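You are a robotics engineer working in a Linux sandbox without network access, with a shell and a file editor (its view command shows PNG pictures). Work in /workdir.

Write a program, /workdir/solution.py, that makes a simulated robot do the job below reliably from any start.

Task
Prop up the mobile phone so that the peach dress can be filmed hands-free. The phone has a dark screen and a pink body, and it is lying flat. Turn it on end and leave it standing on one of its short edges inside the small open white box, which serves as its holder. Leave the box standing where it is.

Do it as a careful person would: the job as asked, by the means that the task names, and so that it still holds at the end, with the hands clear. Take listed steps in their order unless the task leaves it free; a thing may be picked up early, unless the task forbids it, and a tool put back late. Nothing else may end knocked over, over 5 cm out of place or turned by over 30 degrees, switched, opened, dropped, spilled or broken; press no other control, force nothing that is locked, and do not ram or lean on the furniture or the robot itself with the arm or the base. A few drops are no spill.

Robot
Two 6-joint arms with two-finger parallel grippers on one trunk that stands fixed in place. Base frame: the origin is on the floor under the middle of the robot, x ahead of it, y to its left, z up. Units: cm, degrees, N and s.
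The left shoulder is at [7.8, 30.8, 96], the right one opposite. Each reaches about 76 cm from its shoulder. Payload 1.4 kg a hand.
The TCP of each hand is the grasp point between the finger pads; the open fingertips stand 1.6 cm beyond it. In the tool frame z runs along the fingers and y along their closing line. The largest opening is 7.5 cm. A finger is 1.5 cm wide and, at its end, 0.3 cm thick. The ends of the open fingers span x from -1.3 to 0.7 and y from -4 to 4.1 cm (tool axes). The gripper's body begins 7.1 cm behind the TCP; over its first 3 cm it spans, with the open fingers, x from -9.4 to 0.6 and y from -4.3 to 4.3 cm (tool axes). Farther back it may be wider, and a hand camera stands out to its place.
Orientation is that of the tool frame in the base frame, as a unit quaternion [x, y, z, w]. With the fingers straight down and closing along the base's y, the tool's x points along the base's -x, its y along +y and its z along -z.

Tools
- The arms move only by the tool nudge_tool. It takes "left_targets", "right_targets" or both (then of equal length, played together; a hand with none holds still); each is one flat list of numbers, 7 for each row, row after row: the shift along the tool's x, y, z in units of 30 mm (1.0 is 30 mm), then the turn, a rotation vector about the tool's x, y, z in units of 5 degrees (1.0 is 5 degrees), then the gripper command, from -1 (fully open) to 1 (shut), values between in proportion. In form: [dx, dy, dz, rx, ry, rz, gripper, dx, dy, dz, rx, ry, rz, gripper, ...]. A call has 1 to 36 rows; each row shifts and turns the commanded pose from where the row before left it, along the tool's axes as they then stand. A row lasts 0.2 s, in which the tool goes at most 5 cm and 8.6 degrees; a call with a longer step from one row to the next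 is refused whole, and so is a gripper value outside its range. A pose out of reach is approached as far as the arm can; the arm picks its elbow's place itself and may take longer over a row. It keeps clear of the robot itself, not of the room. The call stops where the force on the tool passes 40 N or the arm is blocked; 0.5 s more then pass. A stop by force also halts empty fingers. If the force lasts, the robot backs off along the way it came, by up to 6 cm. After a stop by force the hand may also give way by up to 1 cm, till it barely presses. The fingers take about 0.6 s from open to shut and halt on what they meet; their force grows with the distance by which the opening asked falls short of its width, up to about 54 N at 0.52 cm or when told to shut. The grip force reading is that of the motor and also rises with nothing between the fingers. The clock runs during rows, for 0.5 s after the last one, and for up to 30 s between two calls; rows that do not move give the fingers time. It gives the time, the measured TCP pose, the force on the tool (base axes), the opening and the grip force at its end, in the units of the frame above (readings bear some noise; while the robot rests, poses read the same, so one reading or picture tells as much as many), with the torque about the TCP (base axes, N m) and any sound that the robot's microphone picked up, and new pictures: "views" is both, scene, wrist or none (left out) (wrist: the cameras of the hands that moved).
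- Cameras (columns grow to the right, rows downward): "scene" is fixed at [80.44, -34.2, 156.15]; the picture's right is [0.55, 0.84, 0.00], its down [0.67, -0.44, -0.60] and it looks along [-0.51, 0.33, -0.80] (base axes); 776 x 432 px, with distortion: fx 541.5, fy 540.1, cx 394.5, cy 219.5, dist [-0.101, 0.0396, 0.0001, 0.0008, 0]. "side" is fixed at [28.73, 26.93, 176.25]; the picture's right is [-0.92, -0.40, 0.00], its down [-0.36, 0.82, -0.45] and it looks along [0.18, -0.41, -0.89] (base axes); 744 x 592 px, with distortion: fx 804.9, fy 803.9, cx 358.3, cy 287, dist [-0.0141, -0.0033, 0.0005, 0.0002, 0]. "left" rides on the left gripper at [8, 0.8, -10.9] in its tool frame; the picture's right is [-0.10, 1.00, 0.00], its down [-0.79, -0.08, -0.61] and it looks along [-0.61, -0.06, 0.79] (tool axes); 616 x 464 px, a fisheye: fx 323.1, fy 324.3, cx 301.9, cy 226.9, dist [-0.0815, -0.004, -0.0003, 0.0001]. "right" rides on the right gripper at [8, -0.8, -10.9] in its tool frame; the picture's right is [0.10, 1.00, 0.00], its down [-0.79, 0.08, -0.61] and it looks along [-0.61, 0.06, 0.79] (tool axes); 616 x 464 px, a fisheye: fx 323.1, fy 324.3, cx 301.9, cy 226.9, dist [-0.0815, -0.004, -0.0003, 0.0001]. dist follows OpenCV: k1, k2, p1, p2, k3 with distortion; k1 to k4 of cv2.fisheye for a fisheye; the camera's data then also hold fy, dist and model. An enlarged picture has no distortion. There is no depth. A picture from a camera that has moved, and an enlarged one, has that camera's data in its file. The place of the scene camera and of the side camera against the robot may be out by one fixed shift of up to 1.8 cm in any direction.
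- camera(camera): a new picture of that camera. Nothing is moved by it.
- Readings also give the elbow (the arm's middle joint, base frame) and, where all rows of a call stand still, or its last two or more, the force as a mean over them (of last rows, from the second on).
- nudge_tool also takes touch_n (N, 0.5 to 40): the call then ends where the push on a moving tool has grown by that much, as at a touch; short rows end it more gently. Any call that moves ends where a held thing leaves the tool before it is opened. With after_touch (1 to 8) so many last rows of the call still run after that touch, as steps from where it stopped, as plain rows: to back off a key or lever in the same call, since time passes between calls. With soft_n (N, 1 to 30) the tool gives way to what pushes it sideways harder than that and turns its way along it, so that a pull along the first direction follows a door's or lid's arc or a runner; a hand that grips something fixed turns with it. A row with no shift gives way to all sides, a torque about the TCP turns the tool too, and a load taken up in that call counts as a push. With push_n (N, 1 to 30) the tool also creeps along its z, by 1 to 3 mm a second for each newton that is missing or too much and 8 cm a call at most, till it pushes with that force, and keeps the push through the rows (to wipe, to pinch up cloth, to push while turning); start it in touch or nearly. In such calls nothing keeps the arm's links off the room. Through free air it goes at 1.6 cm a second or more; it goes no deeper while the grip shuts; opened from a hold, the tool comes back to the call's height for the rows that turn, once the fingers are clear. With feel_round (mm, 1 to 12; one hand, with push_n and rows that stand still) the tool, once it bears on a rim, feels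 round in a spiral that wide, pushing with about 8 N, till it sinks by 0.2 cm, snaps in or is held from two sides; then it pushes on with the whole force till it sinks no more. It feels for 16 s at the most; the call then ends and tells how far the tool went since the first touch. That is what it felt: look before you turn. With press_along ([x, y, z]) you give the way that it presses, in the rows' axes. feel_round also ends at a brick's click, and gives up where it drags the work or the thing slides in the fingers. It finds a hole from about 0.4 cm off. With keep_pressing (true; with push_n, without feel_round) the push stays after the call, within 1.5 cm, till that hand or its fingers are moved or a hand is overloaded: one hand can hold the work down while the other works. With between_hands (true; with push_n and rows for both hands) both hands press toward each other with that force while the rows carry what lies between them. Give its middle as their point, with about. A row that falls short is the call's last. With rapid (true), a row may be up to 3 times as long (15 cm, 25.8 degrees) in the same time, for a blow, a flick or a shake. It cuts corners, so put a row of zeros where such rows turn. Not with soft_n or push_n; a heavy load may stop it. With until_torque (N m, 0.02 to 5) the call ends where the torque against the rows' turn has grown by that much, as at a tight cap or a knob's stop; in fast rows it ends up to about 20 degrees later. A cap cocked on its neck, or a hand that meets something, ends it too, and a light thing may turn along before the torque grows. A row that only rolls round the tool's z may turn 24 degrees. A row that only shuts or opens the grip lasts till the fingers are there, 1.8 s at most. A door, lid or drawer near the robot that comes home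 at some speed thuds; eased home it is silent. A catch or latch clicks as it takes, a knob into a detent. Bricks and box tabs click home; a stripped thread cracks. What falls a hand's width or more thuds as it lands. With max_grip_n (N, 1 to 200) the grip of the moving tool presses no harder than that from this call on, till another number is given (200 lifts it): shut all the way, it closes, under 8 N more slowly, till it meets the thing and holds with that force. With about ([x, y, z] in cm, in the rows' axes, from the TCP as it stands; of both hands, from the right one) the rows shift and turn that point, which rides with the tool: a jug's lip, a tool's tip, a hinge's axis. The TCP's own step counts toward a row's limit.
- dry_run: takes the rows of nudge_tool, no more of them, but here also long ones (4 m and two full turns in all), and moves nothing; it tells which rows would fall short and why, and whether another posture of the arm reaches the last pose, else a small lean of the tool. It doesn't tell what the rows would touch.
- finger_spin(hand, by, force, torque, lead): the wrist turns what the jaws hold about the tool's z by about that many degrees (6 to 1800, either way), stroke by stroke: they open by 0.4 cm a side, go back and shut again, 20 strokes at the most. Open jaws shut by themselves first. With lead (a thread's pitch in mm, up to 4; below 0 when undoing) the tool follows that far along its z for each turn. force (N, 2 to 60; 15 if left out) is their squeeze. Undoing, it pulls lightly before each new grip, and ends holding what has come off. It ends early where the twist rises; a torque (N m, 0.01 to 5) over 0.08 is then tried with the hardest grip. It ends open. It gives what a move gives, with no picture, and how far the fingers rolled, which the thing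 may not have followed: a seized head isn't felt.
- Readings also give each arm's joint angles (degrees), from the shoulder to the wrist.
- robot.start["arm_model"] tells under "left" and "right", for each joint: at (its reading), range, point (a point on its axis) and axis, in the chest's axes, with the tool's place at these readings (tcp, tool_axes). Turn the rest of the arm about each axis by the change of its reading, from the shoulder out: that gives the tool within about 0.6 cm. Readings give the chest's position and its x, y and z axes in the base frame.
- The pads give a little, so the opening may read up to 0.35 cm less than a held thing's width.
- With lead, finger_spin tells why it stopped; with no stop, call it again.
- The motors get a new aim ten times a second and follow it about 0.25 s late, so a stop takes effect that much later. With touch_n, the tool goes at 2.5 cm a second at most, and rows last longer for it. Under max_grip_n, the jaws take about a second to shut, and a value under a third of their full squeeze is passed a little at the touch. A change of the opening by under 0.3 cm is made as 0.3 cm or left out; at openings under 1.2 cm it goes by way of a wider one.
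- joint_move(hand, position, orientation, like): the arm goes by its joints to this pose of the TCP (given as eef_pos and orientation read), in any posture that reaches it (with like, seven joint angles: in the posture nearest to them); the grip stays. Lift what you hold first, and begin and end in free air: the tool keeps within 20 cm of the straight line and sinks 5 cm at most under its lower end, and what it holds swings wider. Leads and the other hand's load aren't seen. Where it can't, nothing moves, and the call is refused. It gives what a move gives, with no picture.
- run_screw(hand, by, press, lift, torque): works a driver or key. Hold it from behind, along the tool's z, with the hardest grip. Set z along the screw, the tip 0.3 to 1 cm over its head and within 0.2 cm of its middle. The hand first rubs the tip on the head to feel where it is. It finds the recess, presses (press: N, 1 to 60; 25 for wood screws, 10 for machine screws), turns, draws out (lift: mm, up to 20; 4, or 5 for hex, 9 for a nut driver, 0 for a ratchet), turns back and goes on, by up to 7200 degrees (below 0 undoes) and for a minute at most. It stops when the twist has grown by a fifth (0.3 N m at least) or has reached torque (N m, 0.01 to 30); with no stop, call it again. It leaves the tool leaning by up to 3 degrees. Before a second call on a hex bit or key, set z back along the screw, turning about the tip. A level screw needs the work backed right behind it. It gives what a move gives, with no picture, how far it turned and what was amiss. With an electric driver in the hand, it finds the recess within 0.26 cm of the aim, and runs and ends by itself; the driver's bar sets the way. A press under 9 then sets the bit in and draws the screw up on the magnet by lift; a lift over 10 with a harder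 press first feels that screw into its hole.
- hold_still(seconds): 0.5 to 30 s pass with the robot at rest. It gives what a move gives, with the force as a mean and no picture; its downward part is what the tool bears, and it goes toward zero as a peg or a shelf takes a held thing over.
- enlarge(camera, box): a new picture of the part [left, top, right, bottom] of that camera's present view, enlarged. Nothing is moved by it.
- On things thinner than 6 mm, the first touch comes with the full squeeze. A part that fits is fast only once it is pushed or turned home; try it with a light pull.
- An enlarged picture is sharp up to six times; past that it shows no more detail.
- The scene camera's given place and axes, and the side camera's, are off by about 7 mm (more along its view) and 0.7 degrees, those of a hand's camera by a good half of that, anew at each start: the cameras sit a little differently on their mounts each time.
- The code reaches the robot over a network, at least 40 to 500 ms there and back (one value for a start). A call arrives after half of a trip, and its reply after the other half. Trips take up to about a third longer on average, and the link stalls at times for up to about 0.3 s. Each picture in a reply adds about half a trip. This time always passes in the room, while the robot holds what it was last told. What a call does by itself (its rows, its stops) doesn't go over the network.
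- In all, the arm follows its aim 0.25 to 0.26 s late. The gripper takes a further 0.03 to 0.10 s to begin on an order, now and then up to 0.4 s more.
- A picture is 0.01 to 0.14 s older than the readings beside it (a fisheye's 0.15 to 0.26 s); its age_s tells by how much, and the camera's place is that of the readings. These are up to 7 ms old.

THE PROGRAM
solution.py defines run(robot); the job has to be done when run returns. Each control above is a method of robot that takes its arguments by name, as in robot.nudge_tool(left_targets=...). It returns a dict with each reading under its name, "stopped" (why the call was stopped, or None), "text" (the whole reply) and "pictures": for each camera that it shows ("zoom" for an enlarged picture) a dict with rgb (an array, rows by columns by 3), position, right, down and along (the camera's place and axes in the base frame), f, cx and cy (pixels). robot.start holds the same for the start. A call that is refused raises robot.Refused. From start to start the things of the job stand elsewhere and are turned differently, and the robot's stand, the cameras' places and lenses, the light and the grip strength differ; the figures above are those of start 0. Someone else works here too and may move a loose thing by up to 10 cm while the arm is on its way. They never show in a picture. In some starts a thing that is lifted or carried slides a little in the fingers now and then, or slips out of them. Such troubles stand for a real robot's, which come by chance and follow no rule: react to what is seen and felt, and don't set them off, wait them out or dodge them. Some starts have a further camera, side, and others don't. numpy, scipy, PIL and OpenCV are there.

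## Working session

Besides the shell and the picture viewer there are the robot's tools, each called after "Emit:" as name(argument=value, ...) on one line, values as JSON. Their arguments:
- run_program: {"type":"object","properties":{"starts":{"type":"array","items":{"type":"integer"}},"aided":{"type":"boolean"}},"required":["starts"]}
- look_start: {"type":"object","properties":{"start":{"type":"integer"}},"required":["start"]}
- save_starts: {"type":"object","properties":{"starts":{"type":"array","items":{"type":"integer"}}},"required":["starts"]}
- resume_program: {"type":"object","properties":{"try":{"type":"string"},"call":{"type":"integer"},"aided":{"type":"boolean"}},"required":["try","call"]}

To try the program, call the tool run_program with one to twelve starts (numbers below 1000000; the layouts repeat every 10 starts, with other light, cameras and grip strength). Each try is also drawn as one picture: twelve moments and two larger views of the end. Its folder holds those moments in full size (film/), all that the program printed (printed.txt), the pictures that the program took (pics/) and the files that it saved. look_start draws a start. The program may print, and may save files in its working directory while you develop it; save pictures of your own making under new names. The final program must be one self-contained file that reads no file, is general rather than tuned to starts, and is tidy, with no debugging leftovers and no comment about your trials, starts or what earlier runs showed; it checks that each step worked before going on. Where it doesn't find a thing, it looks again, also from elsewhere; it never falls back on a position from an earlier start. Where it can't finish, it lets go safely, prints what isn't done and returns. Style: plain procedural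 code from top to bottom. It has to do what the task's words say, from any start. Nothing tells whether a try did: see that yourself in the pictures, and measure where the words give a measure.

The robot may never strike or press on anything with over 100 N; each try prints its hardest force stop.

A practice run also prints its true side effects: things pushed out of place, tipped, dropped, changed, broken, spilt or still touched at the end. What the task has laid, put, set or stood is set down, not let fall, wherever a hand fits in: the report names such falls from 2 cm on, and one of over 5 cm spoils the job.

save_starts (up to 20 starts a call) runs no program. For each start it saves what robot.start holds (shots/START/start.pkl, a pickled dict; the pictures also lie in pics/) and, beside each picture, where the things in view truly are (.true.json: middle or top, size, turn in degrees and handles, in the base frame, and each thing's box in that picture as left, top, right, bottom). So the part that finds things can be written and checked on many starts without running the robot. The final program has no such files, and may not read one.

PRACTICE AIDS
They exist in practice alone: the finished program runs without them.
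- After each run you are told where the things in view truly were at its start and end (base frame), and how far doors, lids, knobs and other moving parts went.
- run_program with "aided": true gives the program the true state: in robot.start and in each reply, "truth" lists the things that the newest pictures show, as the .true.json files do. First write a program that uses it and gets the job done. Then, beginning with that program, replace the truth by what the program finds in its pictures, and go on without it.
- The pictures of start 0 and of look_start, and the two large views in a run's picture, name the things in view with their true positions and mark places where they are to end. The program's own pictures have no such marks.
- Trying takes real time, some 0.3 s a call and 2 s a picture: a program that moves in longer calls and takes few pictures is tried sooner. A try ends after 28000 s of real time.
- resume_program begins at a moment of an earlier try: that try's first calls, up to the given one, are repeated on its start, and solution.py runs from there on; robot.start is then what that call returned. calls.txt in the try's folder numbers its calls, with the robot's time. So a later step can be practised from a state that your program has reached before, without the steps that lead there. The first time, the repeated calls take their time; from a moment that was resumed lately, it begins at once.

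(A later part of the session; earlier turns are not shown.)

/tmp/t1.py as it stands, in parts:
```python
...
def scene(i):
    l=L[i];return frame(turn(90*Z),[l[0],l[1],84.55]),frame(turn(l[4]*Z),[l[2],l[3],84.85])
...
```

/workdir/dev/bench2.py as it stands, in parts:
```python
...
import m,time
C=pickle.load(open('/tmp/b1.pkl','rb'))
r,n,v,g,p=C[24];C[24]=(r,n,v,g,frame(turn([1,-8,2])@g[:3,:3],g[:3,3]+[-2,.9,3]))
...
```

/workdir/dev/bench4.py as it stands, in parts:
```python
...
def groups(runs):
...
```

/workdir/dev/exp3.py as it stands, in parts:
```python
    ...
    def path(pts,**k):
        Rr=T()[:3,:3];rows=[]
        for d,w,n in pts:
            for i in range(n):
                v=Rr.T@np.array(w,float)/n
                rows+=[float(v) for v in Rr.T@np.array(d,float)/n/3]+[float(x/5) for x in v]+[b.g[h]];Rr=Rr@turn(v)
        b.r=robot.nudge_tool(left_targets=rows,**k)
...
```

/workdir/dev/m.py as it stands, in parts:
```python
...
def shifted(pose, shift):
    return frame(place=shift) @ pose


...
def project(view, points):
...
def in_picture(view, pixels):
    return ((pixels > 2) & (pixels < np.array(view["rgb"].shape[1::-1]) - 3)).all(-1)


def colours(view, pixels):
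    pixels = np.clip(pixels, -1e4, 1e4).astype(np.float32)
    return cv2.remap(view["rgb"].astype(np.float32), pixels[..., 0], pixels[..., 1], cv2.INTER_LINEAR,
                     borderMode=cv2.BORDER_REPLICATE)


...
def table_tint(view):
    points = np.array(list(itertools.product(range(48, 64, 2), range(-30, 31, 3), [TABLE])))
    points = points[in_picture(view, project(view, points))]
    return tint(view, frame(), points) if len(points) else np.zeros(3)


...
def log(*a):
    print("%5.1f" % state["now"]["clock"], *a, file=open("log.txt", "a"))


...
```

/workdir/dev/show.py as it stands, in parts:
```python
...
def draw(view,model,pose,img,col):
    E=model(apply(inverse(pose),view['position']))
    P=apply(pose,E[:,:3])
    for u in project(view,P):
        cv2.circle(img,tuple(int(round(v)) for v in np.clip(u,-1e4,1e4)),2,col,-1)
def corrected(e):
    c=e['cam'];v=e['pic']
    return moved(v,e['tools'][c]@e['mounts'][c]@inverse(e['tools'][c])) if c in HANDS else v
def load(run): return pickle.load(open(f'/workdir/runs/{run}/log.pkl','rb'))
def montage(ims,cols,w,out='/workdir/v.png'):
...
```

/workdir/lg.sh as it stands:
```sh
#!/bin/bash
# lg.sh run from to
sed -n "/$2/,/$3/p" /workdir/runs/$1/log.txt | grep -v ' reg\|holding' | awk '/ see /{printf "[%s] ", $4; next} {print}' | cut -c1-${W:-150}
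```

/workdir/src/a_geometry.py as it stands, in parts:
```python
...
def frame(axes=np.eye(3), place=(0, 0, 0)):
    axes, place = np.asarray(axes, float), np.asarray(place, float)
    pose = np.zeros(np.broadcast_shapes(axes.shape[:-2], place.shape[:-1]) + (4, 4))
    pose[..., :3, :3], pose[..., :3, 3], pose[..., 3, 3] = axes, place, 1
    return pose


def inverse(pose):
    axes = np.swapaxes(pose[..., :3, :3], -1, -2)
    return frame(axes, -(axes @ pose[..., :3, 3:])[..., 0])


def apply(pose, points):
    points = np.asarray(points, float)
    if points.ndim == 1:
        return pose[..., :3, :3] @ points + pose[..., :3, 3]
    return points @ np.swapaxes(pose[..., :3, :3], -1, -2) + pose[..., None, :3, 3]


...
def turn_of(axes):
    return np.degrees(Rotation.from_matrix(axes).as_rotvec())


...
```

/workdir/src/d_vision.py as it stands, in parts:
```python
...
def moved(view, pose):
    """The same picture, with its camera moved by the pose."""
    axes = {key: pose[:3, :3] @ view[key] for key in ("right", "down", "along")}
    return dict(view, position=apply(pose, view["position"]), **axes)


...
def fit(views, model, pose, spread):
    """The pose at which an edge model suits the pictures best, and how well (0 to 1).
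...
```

View /workdir/v.png

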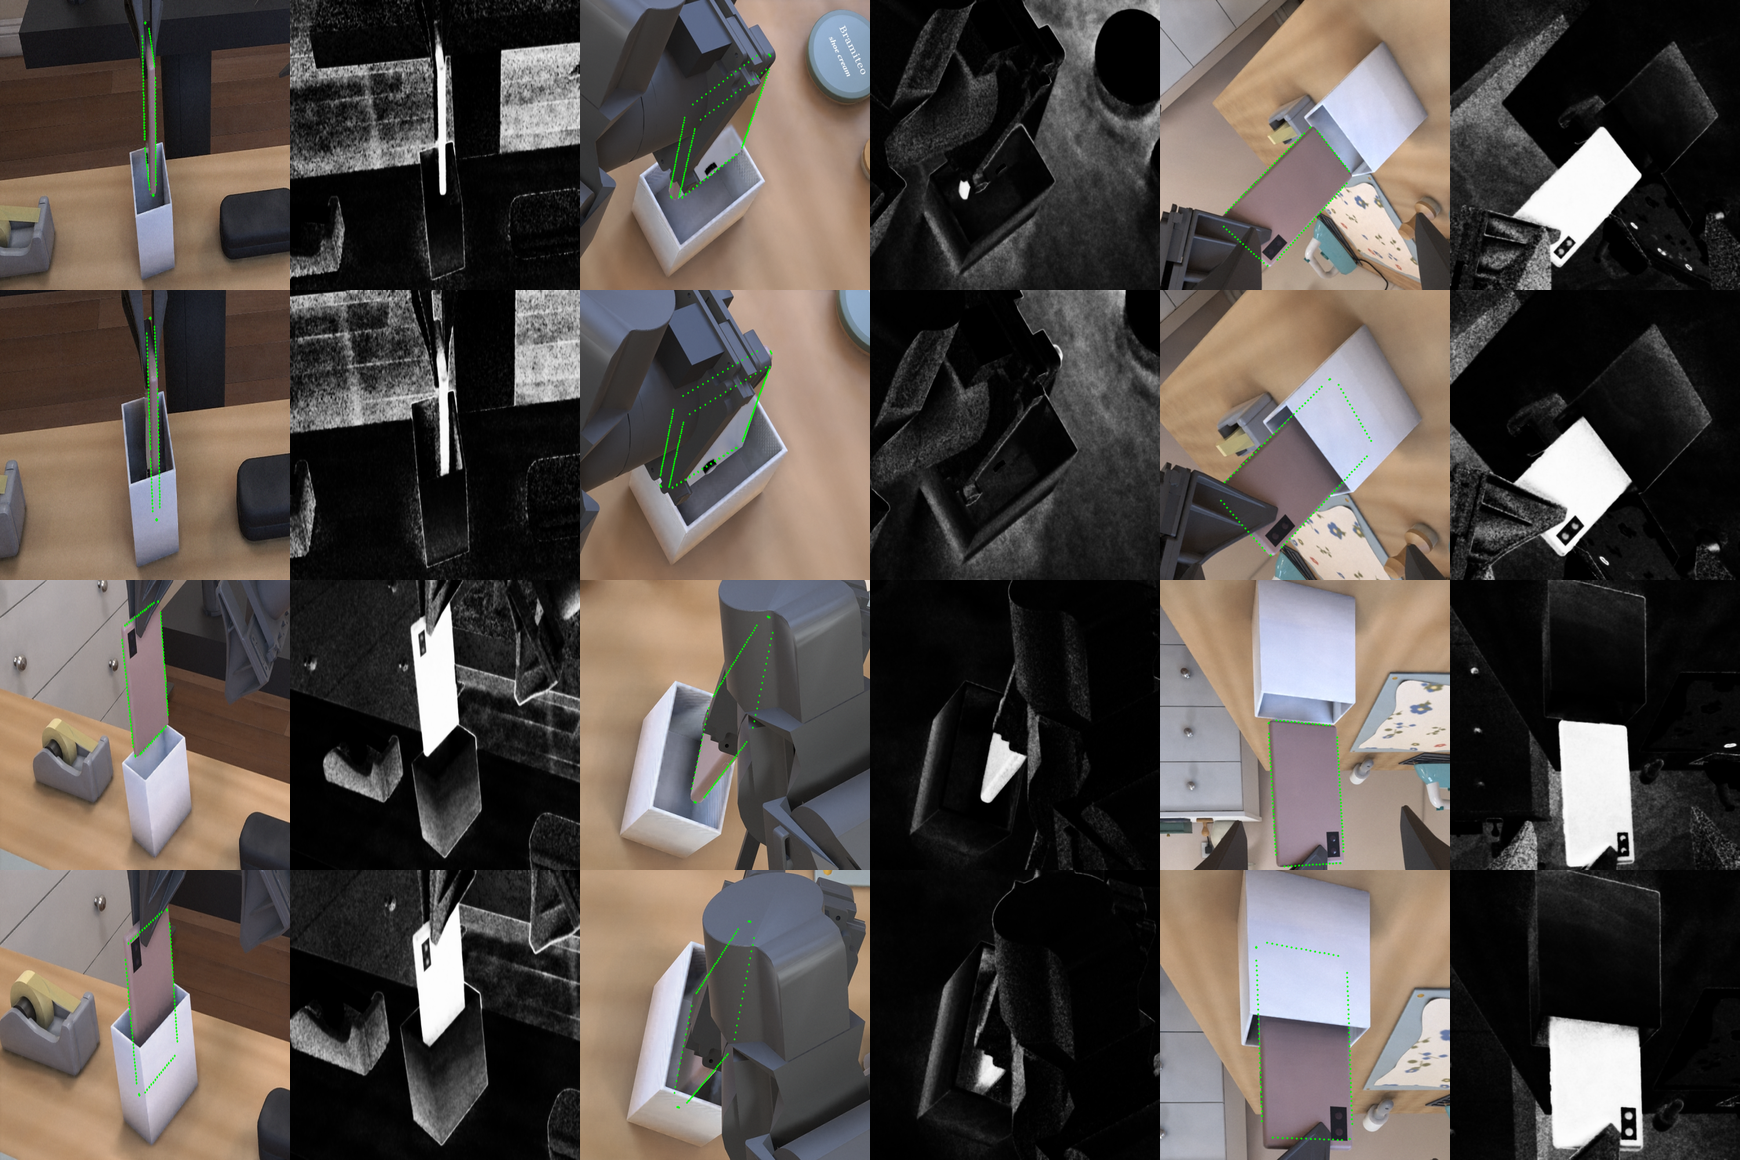

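```bash
cd /workdir && for r in 013_start4 013_start21 013_start20; do echo == $r; W=175 ./lg.sh $r ' put ' ZZZ | grep -v TRUE | head -24; done
```

```text
== 013_start4
 73.2 put 2.9 (0, -4)
 73.2 travel left 1.9 0 0 10
 75.8 watch 0.61 [ 44.2   24.08 104.52] [-2.46 -2.88 -1.43]
 75.8 travel right -0.0 3 0 11
 79.1  rel 0.36 centre [-1.07 -3.06 15.44] true [-0.76 -2.81 12.7 ] tilt 84 foot [-0.38 -2.38  8.11] up [-0.09 -0.09  0.99] moved [-0.62 -3.17  0.77] [ 3.94 -1.13  0.78]
 79.1   height 12.7 miss [0.38 2.38 0.  ] 5.5 [-1.2, -1.3, -3.0]
 83.0  rel 0.35 centre [-0.88  0.19 13.02] true [-0.66  0.23 10.7 ] tilt 85 foot [-0.31  0.17  5.64] up [-0.08  0.    1.  ] moved [-0.17  0.14 -0.56] [-0.12 -0.25 -0.38]
 83.0   height 10.2 miss [ 0.31 -0.17 -0.  ] 0.6 [7.7, 4.1, 1.0]
 86.4  rel 0.32 centre [-0.55 -0.1  10.05] true [-0.41 -0.04  8.5 ] tilt 86 foot [ 0.02 -0.27  2.67] up [-0.08  0.02  1.  ] moved [ 0.27 -0.11 -0.57] [-0.64 -0.52 -0.41]
 86.4   height 7.2 miss [-0.26  0.27  0.  ] 1.4 [0.4, -0.1, 0.0]
 89.8  rel 0.41 centre [-0.97 -0.06  4.45] true [-0.98 -0.09  4.4 ] tilt 86 foot [-0.37 -0.06 -2.93] up [-0.08 -0.    1.  ] moved [ 0.15  0.11 -1.57] [ 0.36 -0.61  0.62]
 89.8   height 1.6 miss [-0.5   0.06  0.  ] 0.9 [2.5, 1.2, 1.1]
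 92.8  rel 0.41 centre [-1.36 -0.16  3.07] true [-1.42 -0.14  3.1 ] tilt 86 foot [-0.79 -0.2  -4.31] up [-0.08  0.01  1.  ] moved [-0.04 -0.02  0.03] [-0.02 -0.01 -0.19]
 92.8   height 0.2 miss [-0.23  0.2   0.  ] 0.6 [-1.3, -0.3, -2.5]
100.0  rel 0.52 centre [-0.89 -0.17  3.02] true [-0.92 -0.21  3.  ] tilt 90 foot [-0.78 -0.18 -4.38] up [-0.02  0.    1.  ] moved [ 0.47 -0.02 -0.05] [0.25 3.54 0.3 ]
== 013_start21
 55.1 put 3.4 (180, -4)
 55.1 travel left 1.8 0 0 27
 60.9 watch 0.15 [ 26.25  18.15 110.03] [ 0.27  0.96 -3.52]
 60.9 travel right -0.3 6 0 26
 66.6  rel 0.44 centre [ 1.98 -1.2  10.65] true [ 1.75 -0.39 13.9 ] tilt 84 foot [ 1.75 -1.92  3.29] up [0.03 0.1  0.99] moved [ 1.77 -1.31 -3.75] [-5.82 -1.82 -0.37]
 66.6   height 7.8 miss [-1.58  1.92  0.  ] 6.0 [2.7, -1.1, 0.5]
 68.6  rel 0.55 centre [ 1.15 -1.11  5.9 ] true [ 0.95 -0.07 10.4 ] tilt 82 foot [ 0.46 -1.07 -1.46] up [ 0.09 -0.01  1.  ] moved [-0.1  -0.83 -1.23] [ 1.52  1.28 -0.69]
 68.6   height 3.1 miss [0.24 1.07 0.  ] 1.7 [2.2, -1.1, 0.0]
 70.5  rel 0.49 centre [1.65 0.09 2.98] true [1.43 0.02 7.5 ] tilt 83 foot [ 1.04  0.28 -4.4 ] up [ 0.08 -0.03  1.  ] moved [ 0.08  0.16 -0.01] [ 0.83  0.17 -0.98]
 70.5   height 0.2 miss [-0.02 -0.28  0.  ] 2.0 [2.6, 0.2, 0.6]
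== 013_start20
 65.2 put 2.9 (-12, -9)
 65.2 travel left 2.3 10 6 17
 69.2 watch 0.65 [ 26.18   6.34 110.73] [ 1.61 -2.68  1.18]
 69.2 travel right -0.3 6 0 28
 75.7  rel 0.49 centre [-3.65  2.15 16.92] true [-3.61  1.89 16.9 ] tilt 84 foot [-2.88  2.1   9.56] up [-0.1   0.01  0.99] moved [-2.57  2.19  2.73] [1.94 2.13 1.15]
 75.7   height 14.1 miss [ 2.88 -2.1   0.  ] 3.4 [5.9, -1.1, -0.5]
 79.1  rel 0.48 centre [-1.21  0.33 14.05] true [-1.28  0.37 14.  ] tilt 80 foot [0.01 0.11 6.75] up [-0.16  0.03  0.99] moved [ 0.07 -0.18 -0.09] [-0.26 -0.03  0.46]
 79.1   height 11.3 miss [-0.01 -0.11 -0.  ] 0.7 [0.6, 0.4, 0.3]
 82.3  rel 0.48 centre [-1.1   0.43 10.03] true [-0.99  0.25  9.9 ] tilt 80 foot [0.12 0.23 2.74] up [-0.17  0.03  0.99] moved [-0.12  0.06  0.1 ] [ 0.44 -0.13 -0.5 ]
 82.3   height 7.3 miss [-0.18 -0.23 -0.  ] 0.9 [-0.6, 0.3, -0.8]
 85.3  rel 0.44 centre [-0.96  0.03  6.06] true [-0.99  0.15  6.  ] tilt 81 foot [ 0.14 -0.3  -1.25] up [-0.15  0.04  0.99] moved [ 0.22 -0.26 -0.06] [-0.9  -0.05  0.28]
 85.3   height 3.3 miss [-0.31  0.3   0.  ] 0.8 [0.2, -0.7, 0.2]
 88.1  rel 0.50 centre [-0.94  0.59  3.71] true [-1.08  0.46  3.6 ] tilt 80 foot [ 0.45  0.49 -3.56] up [-0.19  0.01  0.98] moved [0.02 0.22 0.18] [ 0.65 -0.75  1.4 ]
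 88.1   height 1.0 miss [-0.69 -0.49  0.  ] 2.7 [2.2, -1.3, 4.5]
 90.4  rel 0.45 centre [-0.88  0.58  3.72] true [-0.98  0.45  3.5 ] tilt 80 foot [ 0.45  0.6  -3.56] up [-0.18 -0.    0.98] moved [ 0.07 -0.1   0.1 ] [0.01 0.09 0.41]
 90.4   height 1.0 miss [-0.69 -0.6  -0.  ] 2.6 [1.0, -2.8, 6.9]
 92.6  rel 0.42 centre [-0.74  0.52  3.73] true [-0.98  0.45  3.5 ] tilt 80 foot [ 0.67  0.51 -3.54] up [-0.19  0.    0.98] moved [0.1  0.05 0.13] [ 0.15 -0.67  0.92]
 92.6   height 1.0 miss [-0.91 -0.51 -0.  ] 2.8 [1.0, -3.4, 8.5]
 94.8  rel 0.45 centre [-0.82  0.55  3.66] true [-0.98  0.35  3.4 ] tilt 80 foot [ 0.47  0.48 -3.62] up [-0.17  0.01  0.98] moved [-0.1   0.08  0.  ] [ 0.15  0.53 -0.78]
 94.8   height 0.9 miss [-0.7  -0.48  0.  ] 2.0 [2.3, -2.3, 10.5]
 96.9  rel 0.45 centre [-0.71  0.53  3.66] true [-0.98  0.35  3.4 ] tilt 80 foot [ 0.7   0.48 -3.6 ] up [-0.19  0.01  0.98] moved [ 0.17 -0.    0.08] [ 0.16 -0.81  0.98]
 96.9   height 0.9 miss [-0.93 -0.48  0.  ] 2.6 [0.4, -2.3, 12.1]
 99.1  rel 0.42 centre [-0.71  0.52  3.63] true [-0.98  0.35  3.4 ] tilt 80 foot [ 0.67  0.39 -3.64] up [-0.19  0.02  0.98] moved [0.01 0.08 0.06] [ 0.07  0.06 -0.06]
 99.1   height 0.9 miss [-0.91 -0.39 -0.  ] 2.1 [0.6, -1.6, 15.1]
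```

```bash
cd /workdir/dev && cat > bench6.py <<'E'
from show import *
C=pickle.load(open('/tmp/b1.pkl','rb'));ims=[]
for i in (1,2,4,5,7,8,10,11,13,14,16,17,19,20):
    r,n,v,g,p=C[i];w=moved(v,inverse(g))
    p,q=fit([w],phone_edges,frame(),[.9,.9,.9,3,3,1.5]);print(i,'%.2f'%q,p[:3,3],turn_of(p[:3,:3]),'at hold',apply(p,5.2*X)-5.2*X)
    img=v['rgb'].copy();draw(w,phone_edges,p,img,(0,255,0));cv2.putText(img,'%d %.2f'%(i,q),(5,42),0,1.6,(255,255,0),3);ims.append(cv2.resize(img,(400,400),interpolation=cv2.INTER_AREA))
montage(ims,7,260)
E
python3 bench6.py
```

```text
1 0.39 [0.54 0.86 0.25] [-0.32  2.03  0.16] at hold [0.54 0.87 0.06]
2 0.29 [ 0.58  0.77 -0.38] [-0.5  -0.78  0.2 ] at hold [ 0.57  0.79 -0.31]
4 0.41 [-0.33 -0.05  0.04] [ 0.46 -0.3  -0.24] at hold [-0.33 -0.07  0.07]
5 0.46 [-0.3  -0.04  0.25] [ 0.15 -0.3   0.29] at hold [-0.3  -0.01  0.27]
7 0.37 [-0.5   0.03  0.42] [-0.88  0.57 -0.18] at hold [-0.5   0.01  0.37]
8 0.38 [-0.71  0.13  0.6 ] [-2.56  0.51  0.24] at hold [-0.71  0.15  0.56]
10 0.34 [ 0.01  0.47 -0.06] [-0.42 -0.4   0.73] at hold [ 0.01  0.54 -0.02]
11 0.35 [ 0.8   0.18 -0.16] [-0.21 -0.38  0.05] at hold [ 0.8   0.19 -0.13]
13 0.35 [-0.55 -0.64  0.46] [ 0.06  1.86 -0.54] at hold [-0.56 -0.69  0.29]
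14 0.30 [0.25 0.04 0.77] [0.09 2.44 0.01] at hold [0.25 0.04 0.55]
16 0.38 [-0.01  0.21 -0.1 ] [-1.77 -0.39  0.31] at hold [-0.01  0.24 -0.06]
17 0.38 [ 0.16  0.24 -0.29] [ 1.55 -0.45  0.37] at hold [ 0.16  0.27 -0.25]
19 0.31 [-0.56 -0.11  0.29] [1.16 0.31 0.09] at hold [-0.56 -0.1   0.26]
20 0.32 [-0.83 -0.    0.53] [ 0.12  0.51 -0.27] at hold [-0.83 -0.03  0.48]
```

View /workdir/v.png

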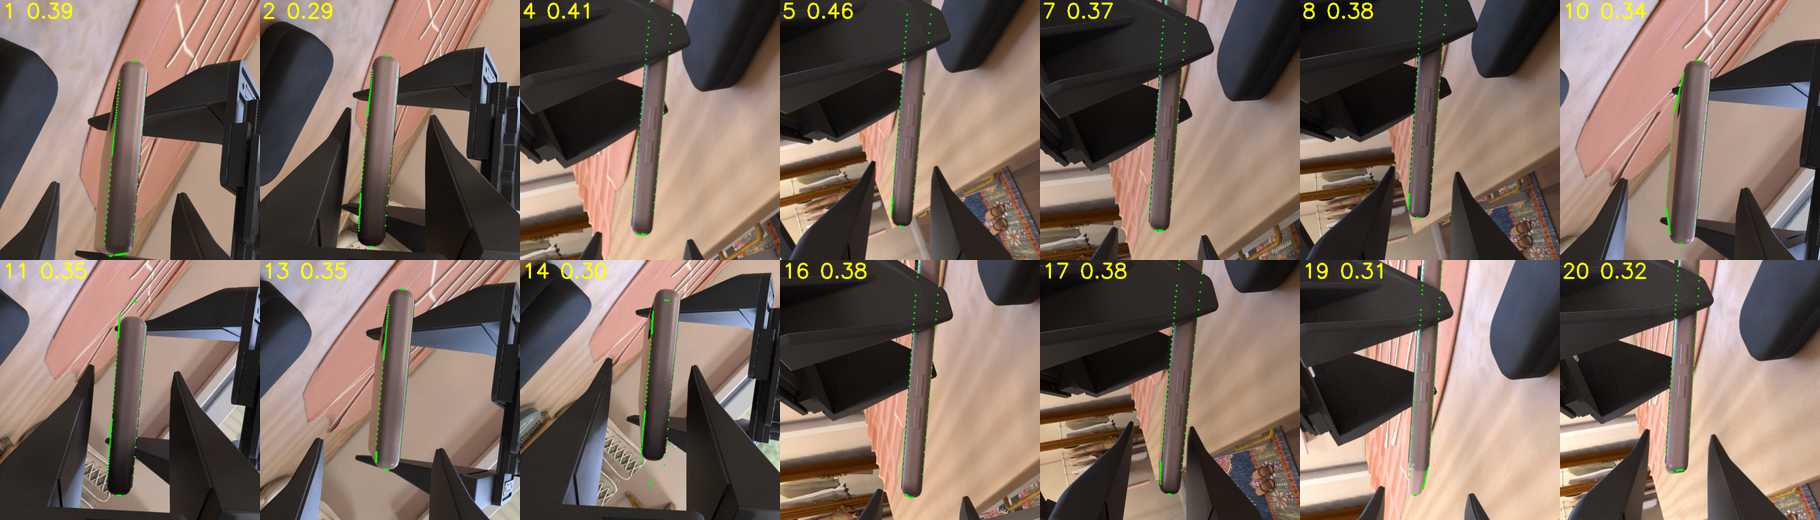

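```bash
cd /workdir && for r in 013_start22 013_start20 013_start4 013_start21 013_start6; do echo == $r; W=125 ./lg.sh $r ' plan ' ' shut' | head -24; done
```

```text
== 013_start22
  0.0 plan 2.7 left [-0.5  0.   0. ] [ 0.79  0.   -0.62]
  0.0 travel right 3.2 0 0 15
  8.4 travel left -0.1 0 0 27
 14.2 mount left 0.86 [ 0.54 -0.18 -0.65] [ 0.1  -0.01 -0.08]
[0.74]  14.2 roll (np.float64(3.3333333333333335), 4)
 14.2  tips [4.16 3.61 5.58] along -11.42 spare 40 [-5.6, 1.8, -0.4]
[0.74]  17.2  tips [0.76 1.28 3.54] along -0.21 spare 52 [-5.8, 2.9, -0.6]
 19.1       TRUE phone [54.5, 5.8, 84.6] -89.0 0
[0.70]  19.1  tips [-0.14  0.17  2.72] along 0.27 spare 53 [-1.1, 1.3, 4.8]
[0.69]  20.6  tips [-0.16  0.17  2.82] along 0.14 spare 53 [-0.6, 2.2, 9.1]
 22.1       TRUE phone [55.1, 5.2, 84.6] -87.0 0
[0.69]  22.1  tips [-0.16  0.12  2.72] along 0.13 spare 52 [-6.4, 2.9, 10.5]
[0.72]  23.6  tips [-0.17  0.14  2.64] along 0.09 spare 50 [-7.7, 5.8, 13.4]
 25.1       TRUE phone [55.6, 4.6, 84.6] -87.0 0
[0.74]  25.1  tips [-0.18  0.12  2.72] along 0.14 spare 48 [-0.1, 3.0, 16.7]
[0.73]  26.5  tips [-0.17  0.13  2.62] along 0.14 spare 46 [-4.1, 4.5, 20.3]
[0.74]  28.0  tips [-0.16  0.12  2.64] along 0.13 spare 46 [-4.3, 5.2, 24.7]
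[0.73]  29.6  tips [-0.15  0.08  2.64] along 0.08 spare 47 [-4.4, 6.0, 26.4]
 31.1       TRUE phone [56.7, 3.3, 84.6] -86.0 0
[0.73]  31.1  tips [-0.17  0.13  2.81] along 0.08 spare 45 [-2.6, 4.4, 28.2]
 32.4 stopped left stopped in row 3 (left hand): the arm was blocked (hand on something outside); the commanded pose is now t
 32.4       TRUE phone [57.0, 2.8, 84.6] -86.0 0
[0.73]  32.4  tips [-0.12  0.13  2.79] along 0.15 spare 43 [0.5, 0.1, 4.0]
[0.73]  33.9  tips [-0.14  0.16  2.73] along 0.19 spare 39 [-5.6, 3.4, 4.9]
== 013_start20
  0.0 plan 3.1 left [-0.5  0.   0. ] [ 0.79  0.   -0.62]
  0.0 travel right 3.2 0 0 9
  8.5 travel left -0.0 0 0 27
 14.4 mount left 0.82 [ 0.39  0.41 -0.65] [-0.17 -0.13  0.12]
[0.78]  14.4 roll (np.float64(3.3333333333333335), 4)
 14.4  tips [4.14 4.08 6.1 ] along -11.74 spare 40 [-3.5, 0.6, 0.0]
[0.76]  18.0  tips [1.62 1.56 3.85] along 0.33 spare 49 [3.7, -0.5, 1.2]
[0.73]  19.8  tips [0.68 1.36 3.64] along 0.51 spare 48 [-5.0, 2.0, -0.8]
[0.74]  22.1  tips [-0.01 -0.89  1.52] along 0.35 spare 49 [-5.0, 1.5, 1.4]
[0.71]  23.5  tips [ 0.23 -1.59  0.78] along -0.02 spare 49 [0.5, -1.6, 2.9]
[0.70]  24.8  tips [ 0.31 -2.06  0.23] along -0.13 spare 48 [-8.7, 2.1, -0.2]
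[0.71]  26.3  tips [-0.02 -2.    0.22] along -0.20 spare 47 [-9.1, 2.0, -0.4]
 28.0       TRUE phone [54.6, 5.9, 84.6] -89.0 0
 28.0       TRUE glasses case [54.4, 5.9, 81.0] -89.0 0
[0.70]  28.0  tips [ 0.06 -2.52 -0.22] along -0.04 spare 47 [0.1, 0.1, 2.2]
 29.4       TRUE phone [55.0, 5.8, 84.6] -87.0 0
 29.4       TRUE glasses case [54.9, 5.8, 81.0] -87.0 0
[0.69]  29.4  tips [ 0.23 -2.92 -0.51] along 0.11 spare 47 [-7.7, 2.9, 3.4]
[0.64]  31.1  tips [-0.   -2.99 -2.39] along -0.27 spare 21 [-11.4, 2.6, -0.7]
 33.3  shut 7.29
== 013_start4
  0.0 plan 0.1 left [-2.5  0.   0. ] [ 0.79  0.   -0.62]
  0.0 travel right 3.2 0 0 17
 10.1 travel left 0.0 0 0 29
 16.4 mount left 0.82 [ 0.58  0.32 -0.48] [ 0.1  -0.03 -0.1 ]
[0.75]  16.4 roll (np.float64(0.9249309521764006), 18)
 16.4  tips [2.81 5.32 8.35] along -9.81 spare 36 [-4.0, -1.0, -1.1]
[0.78]  20.2  tips [1.14 0.71 3.08] along -0.25 spare 19 [-13.0, 3.3, -1.4]
[0.75]  21.8  tips [0.52 0.77 3.11] along -0.04 spare 14 [-11.9, 3.6, -1.9]
[0.78]  24.1  tips [ 0.47 -1.06  1.24] along 0.06 spare 17 [-1.8, 0.6, 1.5]
[0.76]  25.7  tips [ 0.4  -1.67  0.56] along 0.23 spare 14 [-6.2, 1.0, 0.1]
[0.74]  27.4  tips [-0.03 -1.61  0.62] along 0.38 spare 11 [-6.2, 1.4, 0.2]
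[0.74]  29.6  tips [ 0.13 -2.79 -0.54] along 0.27 spare 12 [-9.5, 1.1, 1.8]
 31.2       TRUE phone [59.5, 11.0, 84.6] -87.0 0
 31.2       TRUE glasses case [59.5, 11.0, 81.0] -88.0 0
[0.73]  31.2  tips [ 0.15 -3.08 -0.68] along 0.27 spare 13 [0.6, -1.3, 1.5]
[0.70]  32.8  tips [ 0.18 -3.39 -1.01] along 0.12 spare 14 [-5.1, -0.4, 1.9]
 34.6  shut 7.14
== 013_start21
  0.0 plan 3.3 left [-0.5  0.   0. ] [ 0.87  0.   -0.5 ]
  0.0 travel right 3.2 0 0 10
  7.8 travel left -0.0 0 0 26
 13.3 mount left 0.81 [ 0.16 -0.25 -0.25] [ 0.18 -0.18 -0.19]
[0.70]  13.3 roll (np.float64(4.0), 0)
 13.3  tips [4.15 4.99 7.02] along -11.52 spare 52 [1.1, -0.8, 1.7]
[0.74]  16.4  tips [1.08 1.3  3.51] along 0.03 spare 54 [-5.2, 4.1, -0.6]
[0.74]  17.2  tips [0.64 1.35 3.65] along 0.20 spare 54 [-2.7, 3.8, -0.7]
[0.70]  19.1  tips [ 0.03 -0.93  1.58] along 0.54 spare 57 [-0.7, -0.3, 1.6]
[0.72]  20.2  tips [ 0.28 -1.46  0.98] along 0.13 spare 57 [1.0, 0.3, 0.9]
[0.72]  21.3  tips [ 0.3  -1.99  0.31] along -0.07 spare 56 [-4.9, 2.4, -0.6]
[0.69]  22.4  tips [-0.02 -1.88  0.39] along -0.10 spare 54 [-5.6, 2.8, 0.5]
[0.67]  23.7  tips [ 0.03 -2.88 -0.66] along 0.04 spare 54 [-3.3, 1.2, 1.8]
[0.67]  25.0  tips [-0.02 -1.77 -1.75] along 0.09 spare 22 [-9.6, 3.6, 0.3]
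 26.3  shut 7.28
== 013_start6
  0.0 plan 1.9 left [-0.5  0.   0. ] [ 0.79  0.   -0.62]
  0.0 travel right 3.2 0 0 10
  9.0 travel left -0.0 0 0 27
 15.0 mount left 0.83 [-0.62  0.28  0.52] [ 0.1  -0.13 -0.12]
[0.70]  15.0 roll (np.float64(2.0), 12)
 15.0  tips [3.33 4.97 7.31] along -11.36 spare 47 [2.5, 0.5, 1.3]
[0.71]  18.7  tips [1.12 0.43 2.63] along -0.06 spare 36 [-5.8, 3.2, 0.6]
[0.69]  20.2  tips [0.47 0.96 3.22] along 0.08 spare 34 [-5.5, 2.3, -0.7]
[0.69]  22.2  tips [ 0.25 -1.11  1.28] along 0.03 spare 37 [1.0, -0.2, 1.8]
[0.67]  23.7  tips [ 0.28 -1.64  0.71] along 0.15 spare 36 [-4.0, 2.0, 0.8]
[0.65]  25.2  tips [-0.05 -1.58  0.77] along 0.30 spare 34 [-7.1, 3.9, -0.2]
[0.62]  27.0  tips [ 0.02 -2.93 -0.63] along -0.01 spare 33 [-10.3, 4.5, 0.5]
 28.4       TRUE phone [54.4, 0.9, 84.6] -89.0 0
[0.62]  28.4  tips [-0.09 -2.88 -1.2 ] along 0.03 spare 24 [-10.0, 3.5, 0.4]
 30.0  shut 7.28
```

```bash
cd /workdir/dev && cat > bench7.py <<'E'
from show import *
import m,os
rng=np.random.default_rng(0)
def both(v,g,sp):
    m.PINK=[.3,5];p,q=fit([v],phone_edges,g,sp)
    m.PINK=None;S=m.STAGES;m.STAGES=((1,1.),);q0=fit([v],phone_edges,p,[.02]*3+[.1]*3)[1];m.STAGES=S
    return p,q,q0
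for r in sorted(os.listdir('/workdir/runs')):
    if not '010'<=r[:3]<='013': continue
    L=load(r);o=r[1:3]+'/'+r[9:].ljust(2)
    E=[e for e in L if e['cam']=='left' and e.get('fits') and 'guess' in e['fits'][0] and 'group' not in e['fits'][0]]
    for e in (E[0],E[3],E[-1]):
        p,q,q0=both(corrected(e),e['fits'][0]['pose'],[1]*3+[3]*3);o+=' T %.2f %.2f'%(q,q0)
    e=E[0];t=e['fits'][0]['pose']
    for d in ([6,0,0],[-6,0,0],[0,8,0],[0,-8,0]):
        p,q,q0=both(corrected(e),shifted(t,d),[2]*3+[4]*3);o+=' | %.2f %.2f%s'%(q,q0,'*' if np.linalg.norm(p[:3,3]-t[:3,3])<.6 else ' ')
    print(o)
E
python3 bench7.py
```

```text
10/0  T 0.47 0.78 T 0.37 0.64 T 0.33 0.51 | 0.11 0.31  | 0.12 0.25  | 0.12 0.24  | 0.19 0.29 
10/11 T 0.48 0.80 T 0.38 0.72 T 0.08 0.19 | 0.11 0.27  | 0.21 0.40  | 0.12 0.23  | 0.21 0.33 
10/13 T 0.49 0.80 T 0.44 0.68 T 0.34 0.57 | 0.49 0.80* | 0.49 0.80* | 0.11 0.21  | 0.21 0.35 
10/15 T 0.39 0.80 T 0.42 0.75 T 0.30 0.50 | 0.39 0.80* | 0.16 0.37  | 0.11 0.25  | 0.39 0.80*
10/16 T 0.47 0.75 T 0.37 0.66 T 0.31 0.50 | 0.11 0.28  | 0.18 0.33  | 0.15 0.26  | 0.17 0.27 
10/18 T 0.48 0.81 T 0.45 0.70 T 0.36 0.57 | 0.48 0.81* | 0.19 0.37  | 0.16 0.29  | 0.21 0.31 
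10/2  T 0.46 0.78 T 0.44 0.68 T 0.30 0.51 | 0.46 0.78* | 0.20 0.38  | 0.16 0.30  | 0.21 0.32 
10/7  T 0.48 0.82 T 0.42 0.66 T 0.32 0.54 | 0.18 0.31  | 0.48 0.82* | 0.16 0.27  | 0.17 0.29 
11/11 T 0.49 0.74 T 0.39 0.71 T 0.39 0.66 | 0.14 0.38  | 0.15 0.25  | 0.23 0.36  | 0.19 0.33 
12/11 T 0.49 0.80 T 0.44 0.73 T 0.29 0.55 | 0.13 0.21  | 0.19 0.37  | 0.12 0.23  | 0.21 0.33 
12/14 T 0.51 0.79 T 0.41 0.71 T 0.09 0.24 | 0.10 0.28  | 0.24 0.43  | 0.16 0.25  | 0.21 0.31 
12/20 T 0.45 0.75 T 0.41 0.72 T 0.31 0.52 | 0.10 0.30  | 0.18 0.32  | 0.11 0.20  | 0.17 0.27 
12/22 T 0.44 0.81 T 0.43 0.73 T 0.40 0.73 | 0.11 0.20  | 0.17 0.35  | 0.10 0.22  | 0.19 0.33 
12/4  T 0.47 0.80 T 0.42 0.73 T 0.36 0.66 | 0.11 0.32  | 0.18 0.40  | 0.12 0.25  | 0.17 0.30 
12/6  T 0.45 0.76 T 0.37 0.65 T 0.39 0.62 | 0.11 0.31  | 0.17 0.34  | 0.15 0.28  | 0.18 0.28 
13/14 T 0.44 0.74 T 0.45 0.73 T 0.39 0.71 | 0.10 0.25  | 0.14 0.28  | 0.20 0.33  | 0.16 0.30 
13/20 T 0.40 0.79 T 0.40 0.75 T 0.31 0.56 | 0.09 0.30  | 0.14 0.31  | 0.12 0.26  | 0.40 0.79*
13/21 T 0.44 0.74 T 0.46 0.72 T 0.38 0.61 | 0.44 0.74* | 0.15 0.29  | 0.15 0.29  | 0.17 0.29 
13/22 T 0.41 0.75 T 0.41 0.72 T 0.07 0.19 | 0.11 0.33  | 0.14 0.37  | 0.18 0.33  | 0.21 0.46 
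13/4  T 0.41 0.75 T 0.44 0.76 T 0.29 0.54 | 0.11 0.27  | 0.15 0.37  | 0.15 0.28  | 0.18 0.32 
13/6  T 0.41 0.70 T 0.37 0.69 T 0.32 0.56 | 0.12 0.34  | 0.15 0.31  | 0.14 0.28  | 0.28 0.60 
```

```bash
cd /workdir/dev && cat > /tmp/bump.py <<'E'
import sys;sys.path.insert(0,'/workdir/dev')
from bench4 import *
ims=[]
for r,k,views,f,true,bt in groups(['010_start7','010_start13']):
    if k!=1: continue
    p,q=fit(list(views.values()),phone_edges,f['rel'],[.3]*3+[1]*3)
    x,y=np.meshgrid(np.arange(8,-8,-.04),np.arange(-4,4,.04),indexing='ij')
    P=apply(p,np.stack([x,y,np.full_like(x,-.5)],-1).reshape(-1,3)).reshape(x.shape+(3,))
    im=colours(views['left'],project(views['left'],P));ims.append(im.astype(np.uint8))
    d=(im.mean(2)<35)&(x>3)&(x<7.1)&(y<-1.2)&(y>-3.5);print(np.percentile(x[d],[1,99]),np.percentile(y[d],[1,99]))
montage(ims,2,200)
E
python3 /tmp/bump.py; python3 - <<'E'
import pickle,numpy as np,sys,json,glob
sys.path.insert(0,'/workdir/dev')
from m import *
for s in range(20):
    st=pickle.load(open(f'/workdir/shots/{s}/start.pkl','rb'));o='%2d'%s
    for cam in ('scene','side'):
        v=st['pictures'][cam];t=table_tint(v)
        P=np.array(list(itertools.product(range(44,110,2),range(-70,71,2),[80.])));P=P[in_picture(v,project(v,P))]
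        l=np.log(colours(v,project(v,P)[None])[0]+5);c=l-l[:,1:2]*[1,0,1]-t
        w=(c[:,0]>.12)&(c[:,1]>-.4)&(c[:,0]+c[:,2]>.12)
        o+=' | %d %s'%(w.sum(),np.median(P[w],0) if w.any() else '')
    j=json.load(open(glob.glob(f'/workdir/shots/{s}/pics/*scene.true.json')[0]));j=j if isinstance(j,list) else j.get('things',j)
    print(o,[(x['name'],x.get('centre')) for x in j if 'dress' in x['name']])
E
```

```text
[4.64 4.64] [-1.76 -1.76]
[4.16 6.32] [-2.39 -1.81]
 0 | 169 [76. 28. 80.] | 51 [76. 16. 80.] []
 1 | 2 [62. 31. 80.] | 10 [66. 11. 80.] []
 2 | 67 [72. 26. 80.] | 0  []
 3 | 4 [70. 39. 80.] | 52 [78. 18. 80.] []
 4 | 0  | 113 [84. 26. 80.] []
 5 | 0  | 144 [74. 32. 80.] []
 6 | 544 [88. 34. 80.] | 52 [76. 12. 80.] []
 7 | 0  | 247 [72. 34. 80.] []
 8 | 208 [78. 30. 80.] | 113 [80. 18. 80.] []
 9 | 0  | 85 [72. 16. 80.] []
10 | 566 [88. 38. 80.] | 31 [78. 12. 80.] []
11 | 93 [78.  8. 80.] | 0  []
12 | 0  | 346 [80. 36. 80.] []
13 | 20 [70. 39. 80.] | 242 [82. 28. 80.] []
14 | 0  | 144 [80. 34. 80.] []
15 | 0  | 11 [74. 16. 80.] []
16 | 0  | 151 [76. 20. 80.] []
17 | 343 [74. 34. 80.] | 46 [74. 14. 80.] []
18 | 530 [86. 36. 80.] | 0  []
19 | 24 [66. 26. 80.] | 48 [74.  8. 80.] []
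```

```bash
cd /workdir/dev && python3 - <<'E'
from show import *
a=np.array(Image.open('/workdir/v.png').convert('RGB'))
ims=[a]
for s in (4,12,15,9,2):
    st=pickle.load(open(f'/workdir/shots/{s}/start.pkl','rb'))
    for cam in ('scene','side'): ims.append(st['pictures'][cam]['rgb'])
montage(ims,4,400)
E
```

```text
(no output)
```

View /workdir/v.png

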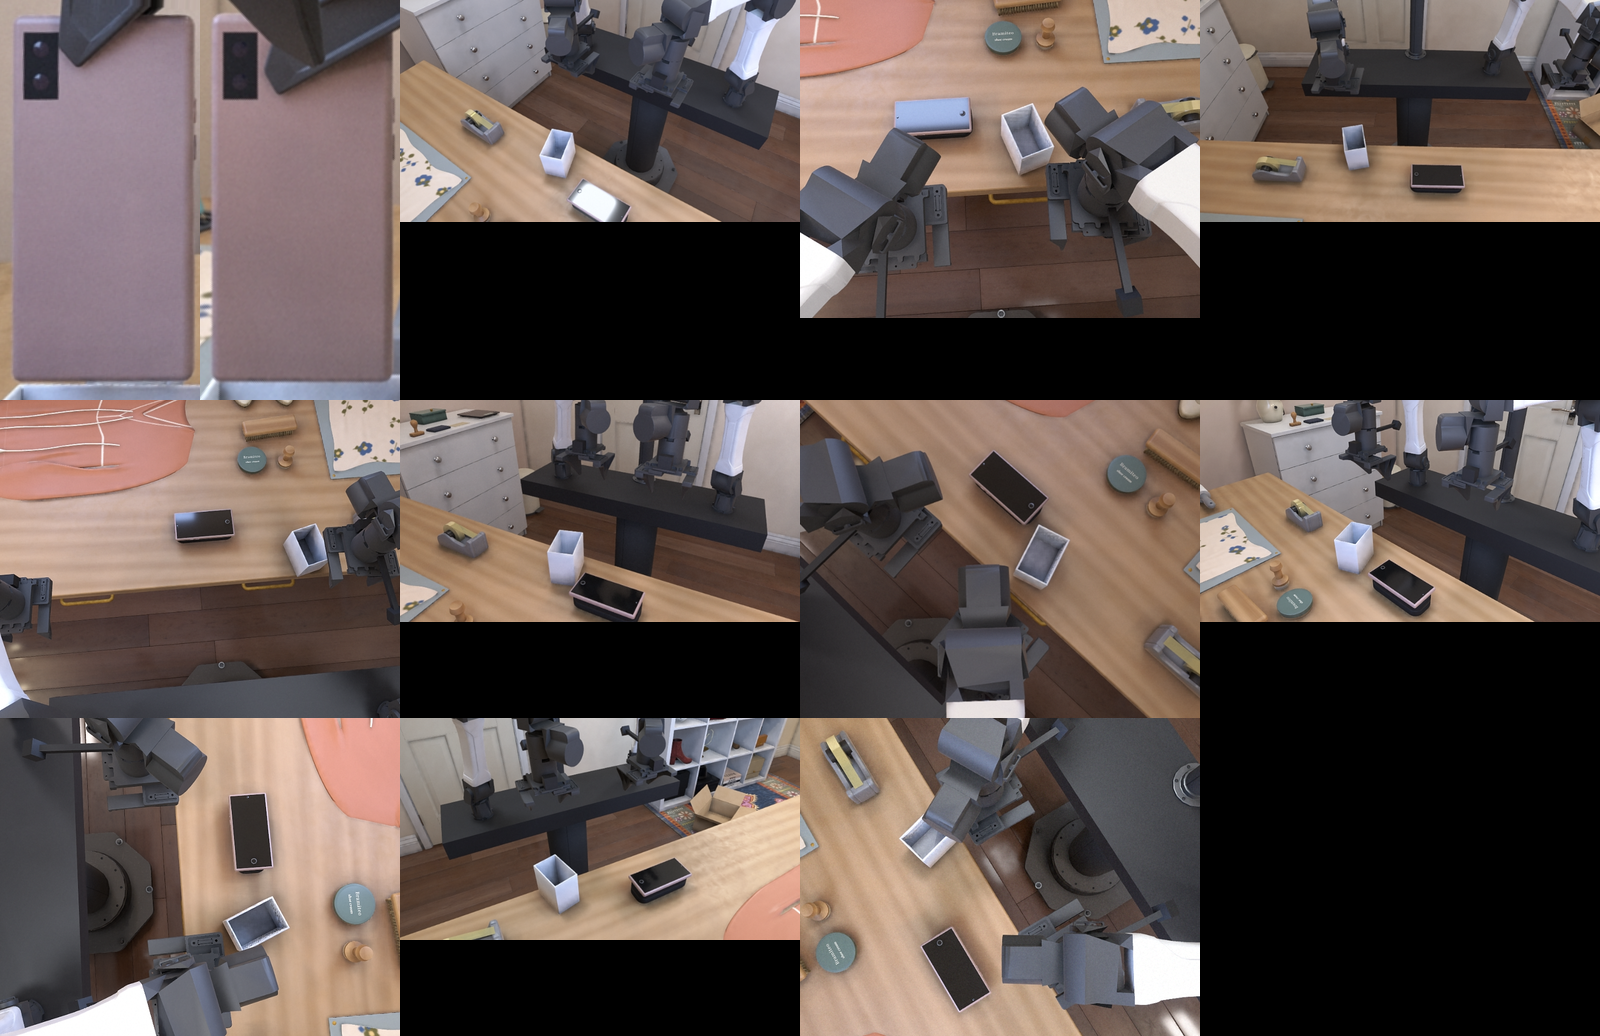

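```bash
cd /workdir/dev && python3 - <<'E'
import pickle,numpy as np,sys,json,glob
from m import *
for s in range(20):
    st=pickle.load(open(f'/workdir/shots/{s}/start.pkl','rb'));o='%2d'%s;A=[]
    for cam in ('scene','side','left','right'):
        v=st['pictures'][cam];t=table_tint(v)
        P=np.array(list(itertools.product(range(48,110,2),range(-70,71,2),[80.])));P=P[in_picture(v,project(v,P))]
        l=np.log(colours(v,project(v,P)[None])[0]+5);c=l-l[:,1:2]*[1,0,1]
        w=(c[:,0]>.26)&(c[:,1]>4.4)&(c[:,0]+c[:,2]>.15)
        o+=' | %d %s'%(w.sum(),np.median(P[w],0)[:2] if w.any() else '');A.append(P[w])
    print(o,np.median(np.vstack(A),0))
E
```

```text
 0 | 170 [76. 28.] | 52 [76. 16.] | 127 [80. 32.] | 233 [88. 50.] [82. 36. 80.]
 1 | 2 [62. 31.] | 11 [66. 12.] | 214 [80. 58.] | 495 [80. 42.] [80. 48. 80.]
 2 | 65 [72. 26.] | 0  | 124 [79. 62.] | 284 [90. 48.] [84. 50. 80.]
 3 | 4 [70. 39.] | 54 [78. 18.] | 99 [84. 64.] | 314 [88. 50.] [84. 52. 80.]
 4 | 0  | 112 [84. 27.] | 86 [80. 64.] | 175 [94. 52.] [88. 46. 80.]
 5 | 0  | 144 [74. 32.] | 91 [82. 62.] | 137 [92. 50.] [80. 50. 80.]
 6 | 570 [88. 34.] | 54 [76. 11.] | 63 [68. 34.] | 295 [88. 40.] [86. 34. 80.]
 7 | 0  | 247 [74. 34.] | 90 [68. 36.] | 348 [84. 48.] [76. 42. 80.]
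 8 | 209 [78. 30.] | 114 [80. 17.] | 56 [76. 28.] | 266 [78. 46.] [78. 34. 80.]
 9 | 0  | 85 [72. 16.] | 143 [82. 60.] | 444 [88. 40.] [84. 40. 80.]
10 | 595 [88. 38.] | 31 [78. 12.] | 74 [76. 30.] | 323 [88. 48.] [86. 40. 80.]
11 | 94 [78.  8.] | 0  | 98 [72. 34.] | 422 [82. 44.] [78. 38. 80.]
12 | 0  | 346 [80. 36.] | 29 [76. 32.] | 335 [86. 44.] [81. 40. 80.]
13 | 20 [70. 39.] | 251 [82. 28.] | 101 [84. 64.] | 78 [102.  48.] [84. 38. 80.]
14 | 0  | 147 [80. 34.] | 90 [81. 64.] | 124 [94. 56.] [84. 52. 80.]
15 | 0  | 12 [74. 16.] | 178 [76. 60.] | 166 [94. 50.] [80. 54. 80.]
16 | 1 [ 88. -66.] | 166 [76. 20.] | 166 [76. 32.] | 276 [86. 46.] [80. 34. 80.]
17 | 343 [74. 32.] | 44 [74. 14.] | 86 [70. 34.] | 154 [100.  48.] [76. 36. 80.]
18 | 534 [86. 36.] | 0  | 148 [85. 58.] | 285 [78. 46.] [84. 44. 80.]
19 | 23 [66. 26.] | 49 [74.  8.] | 148 [84. 62.] | 397 [86. 46.] [82. 48. 80.]
```

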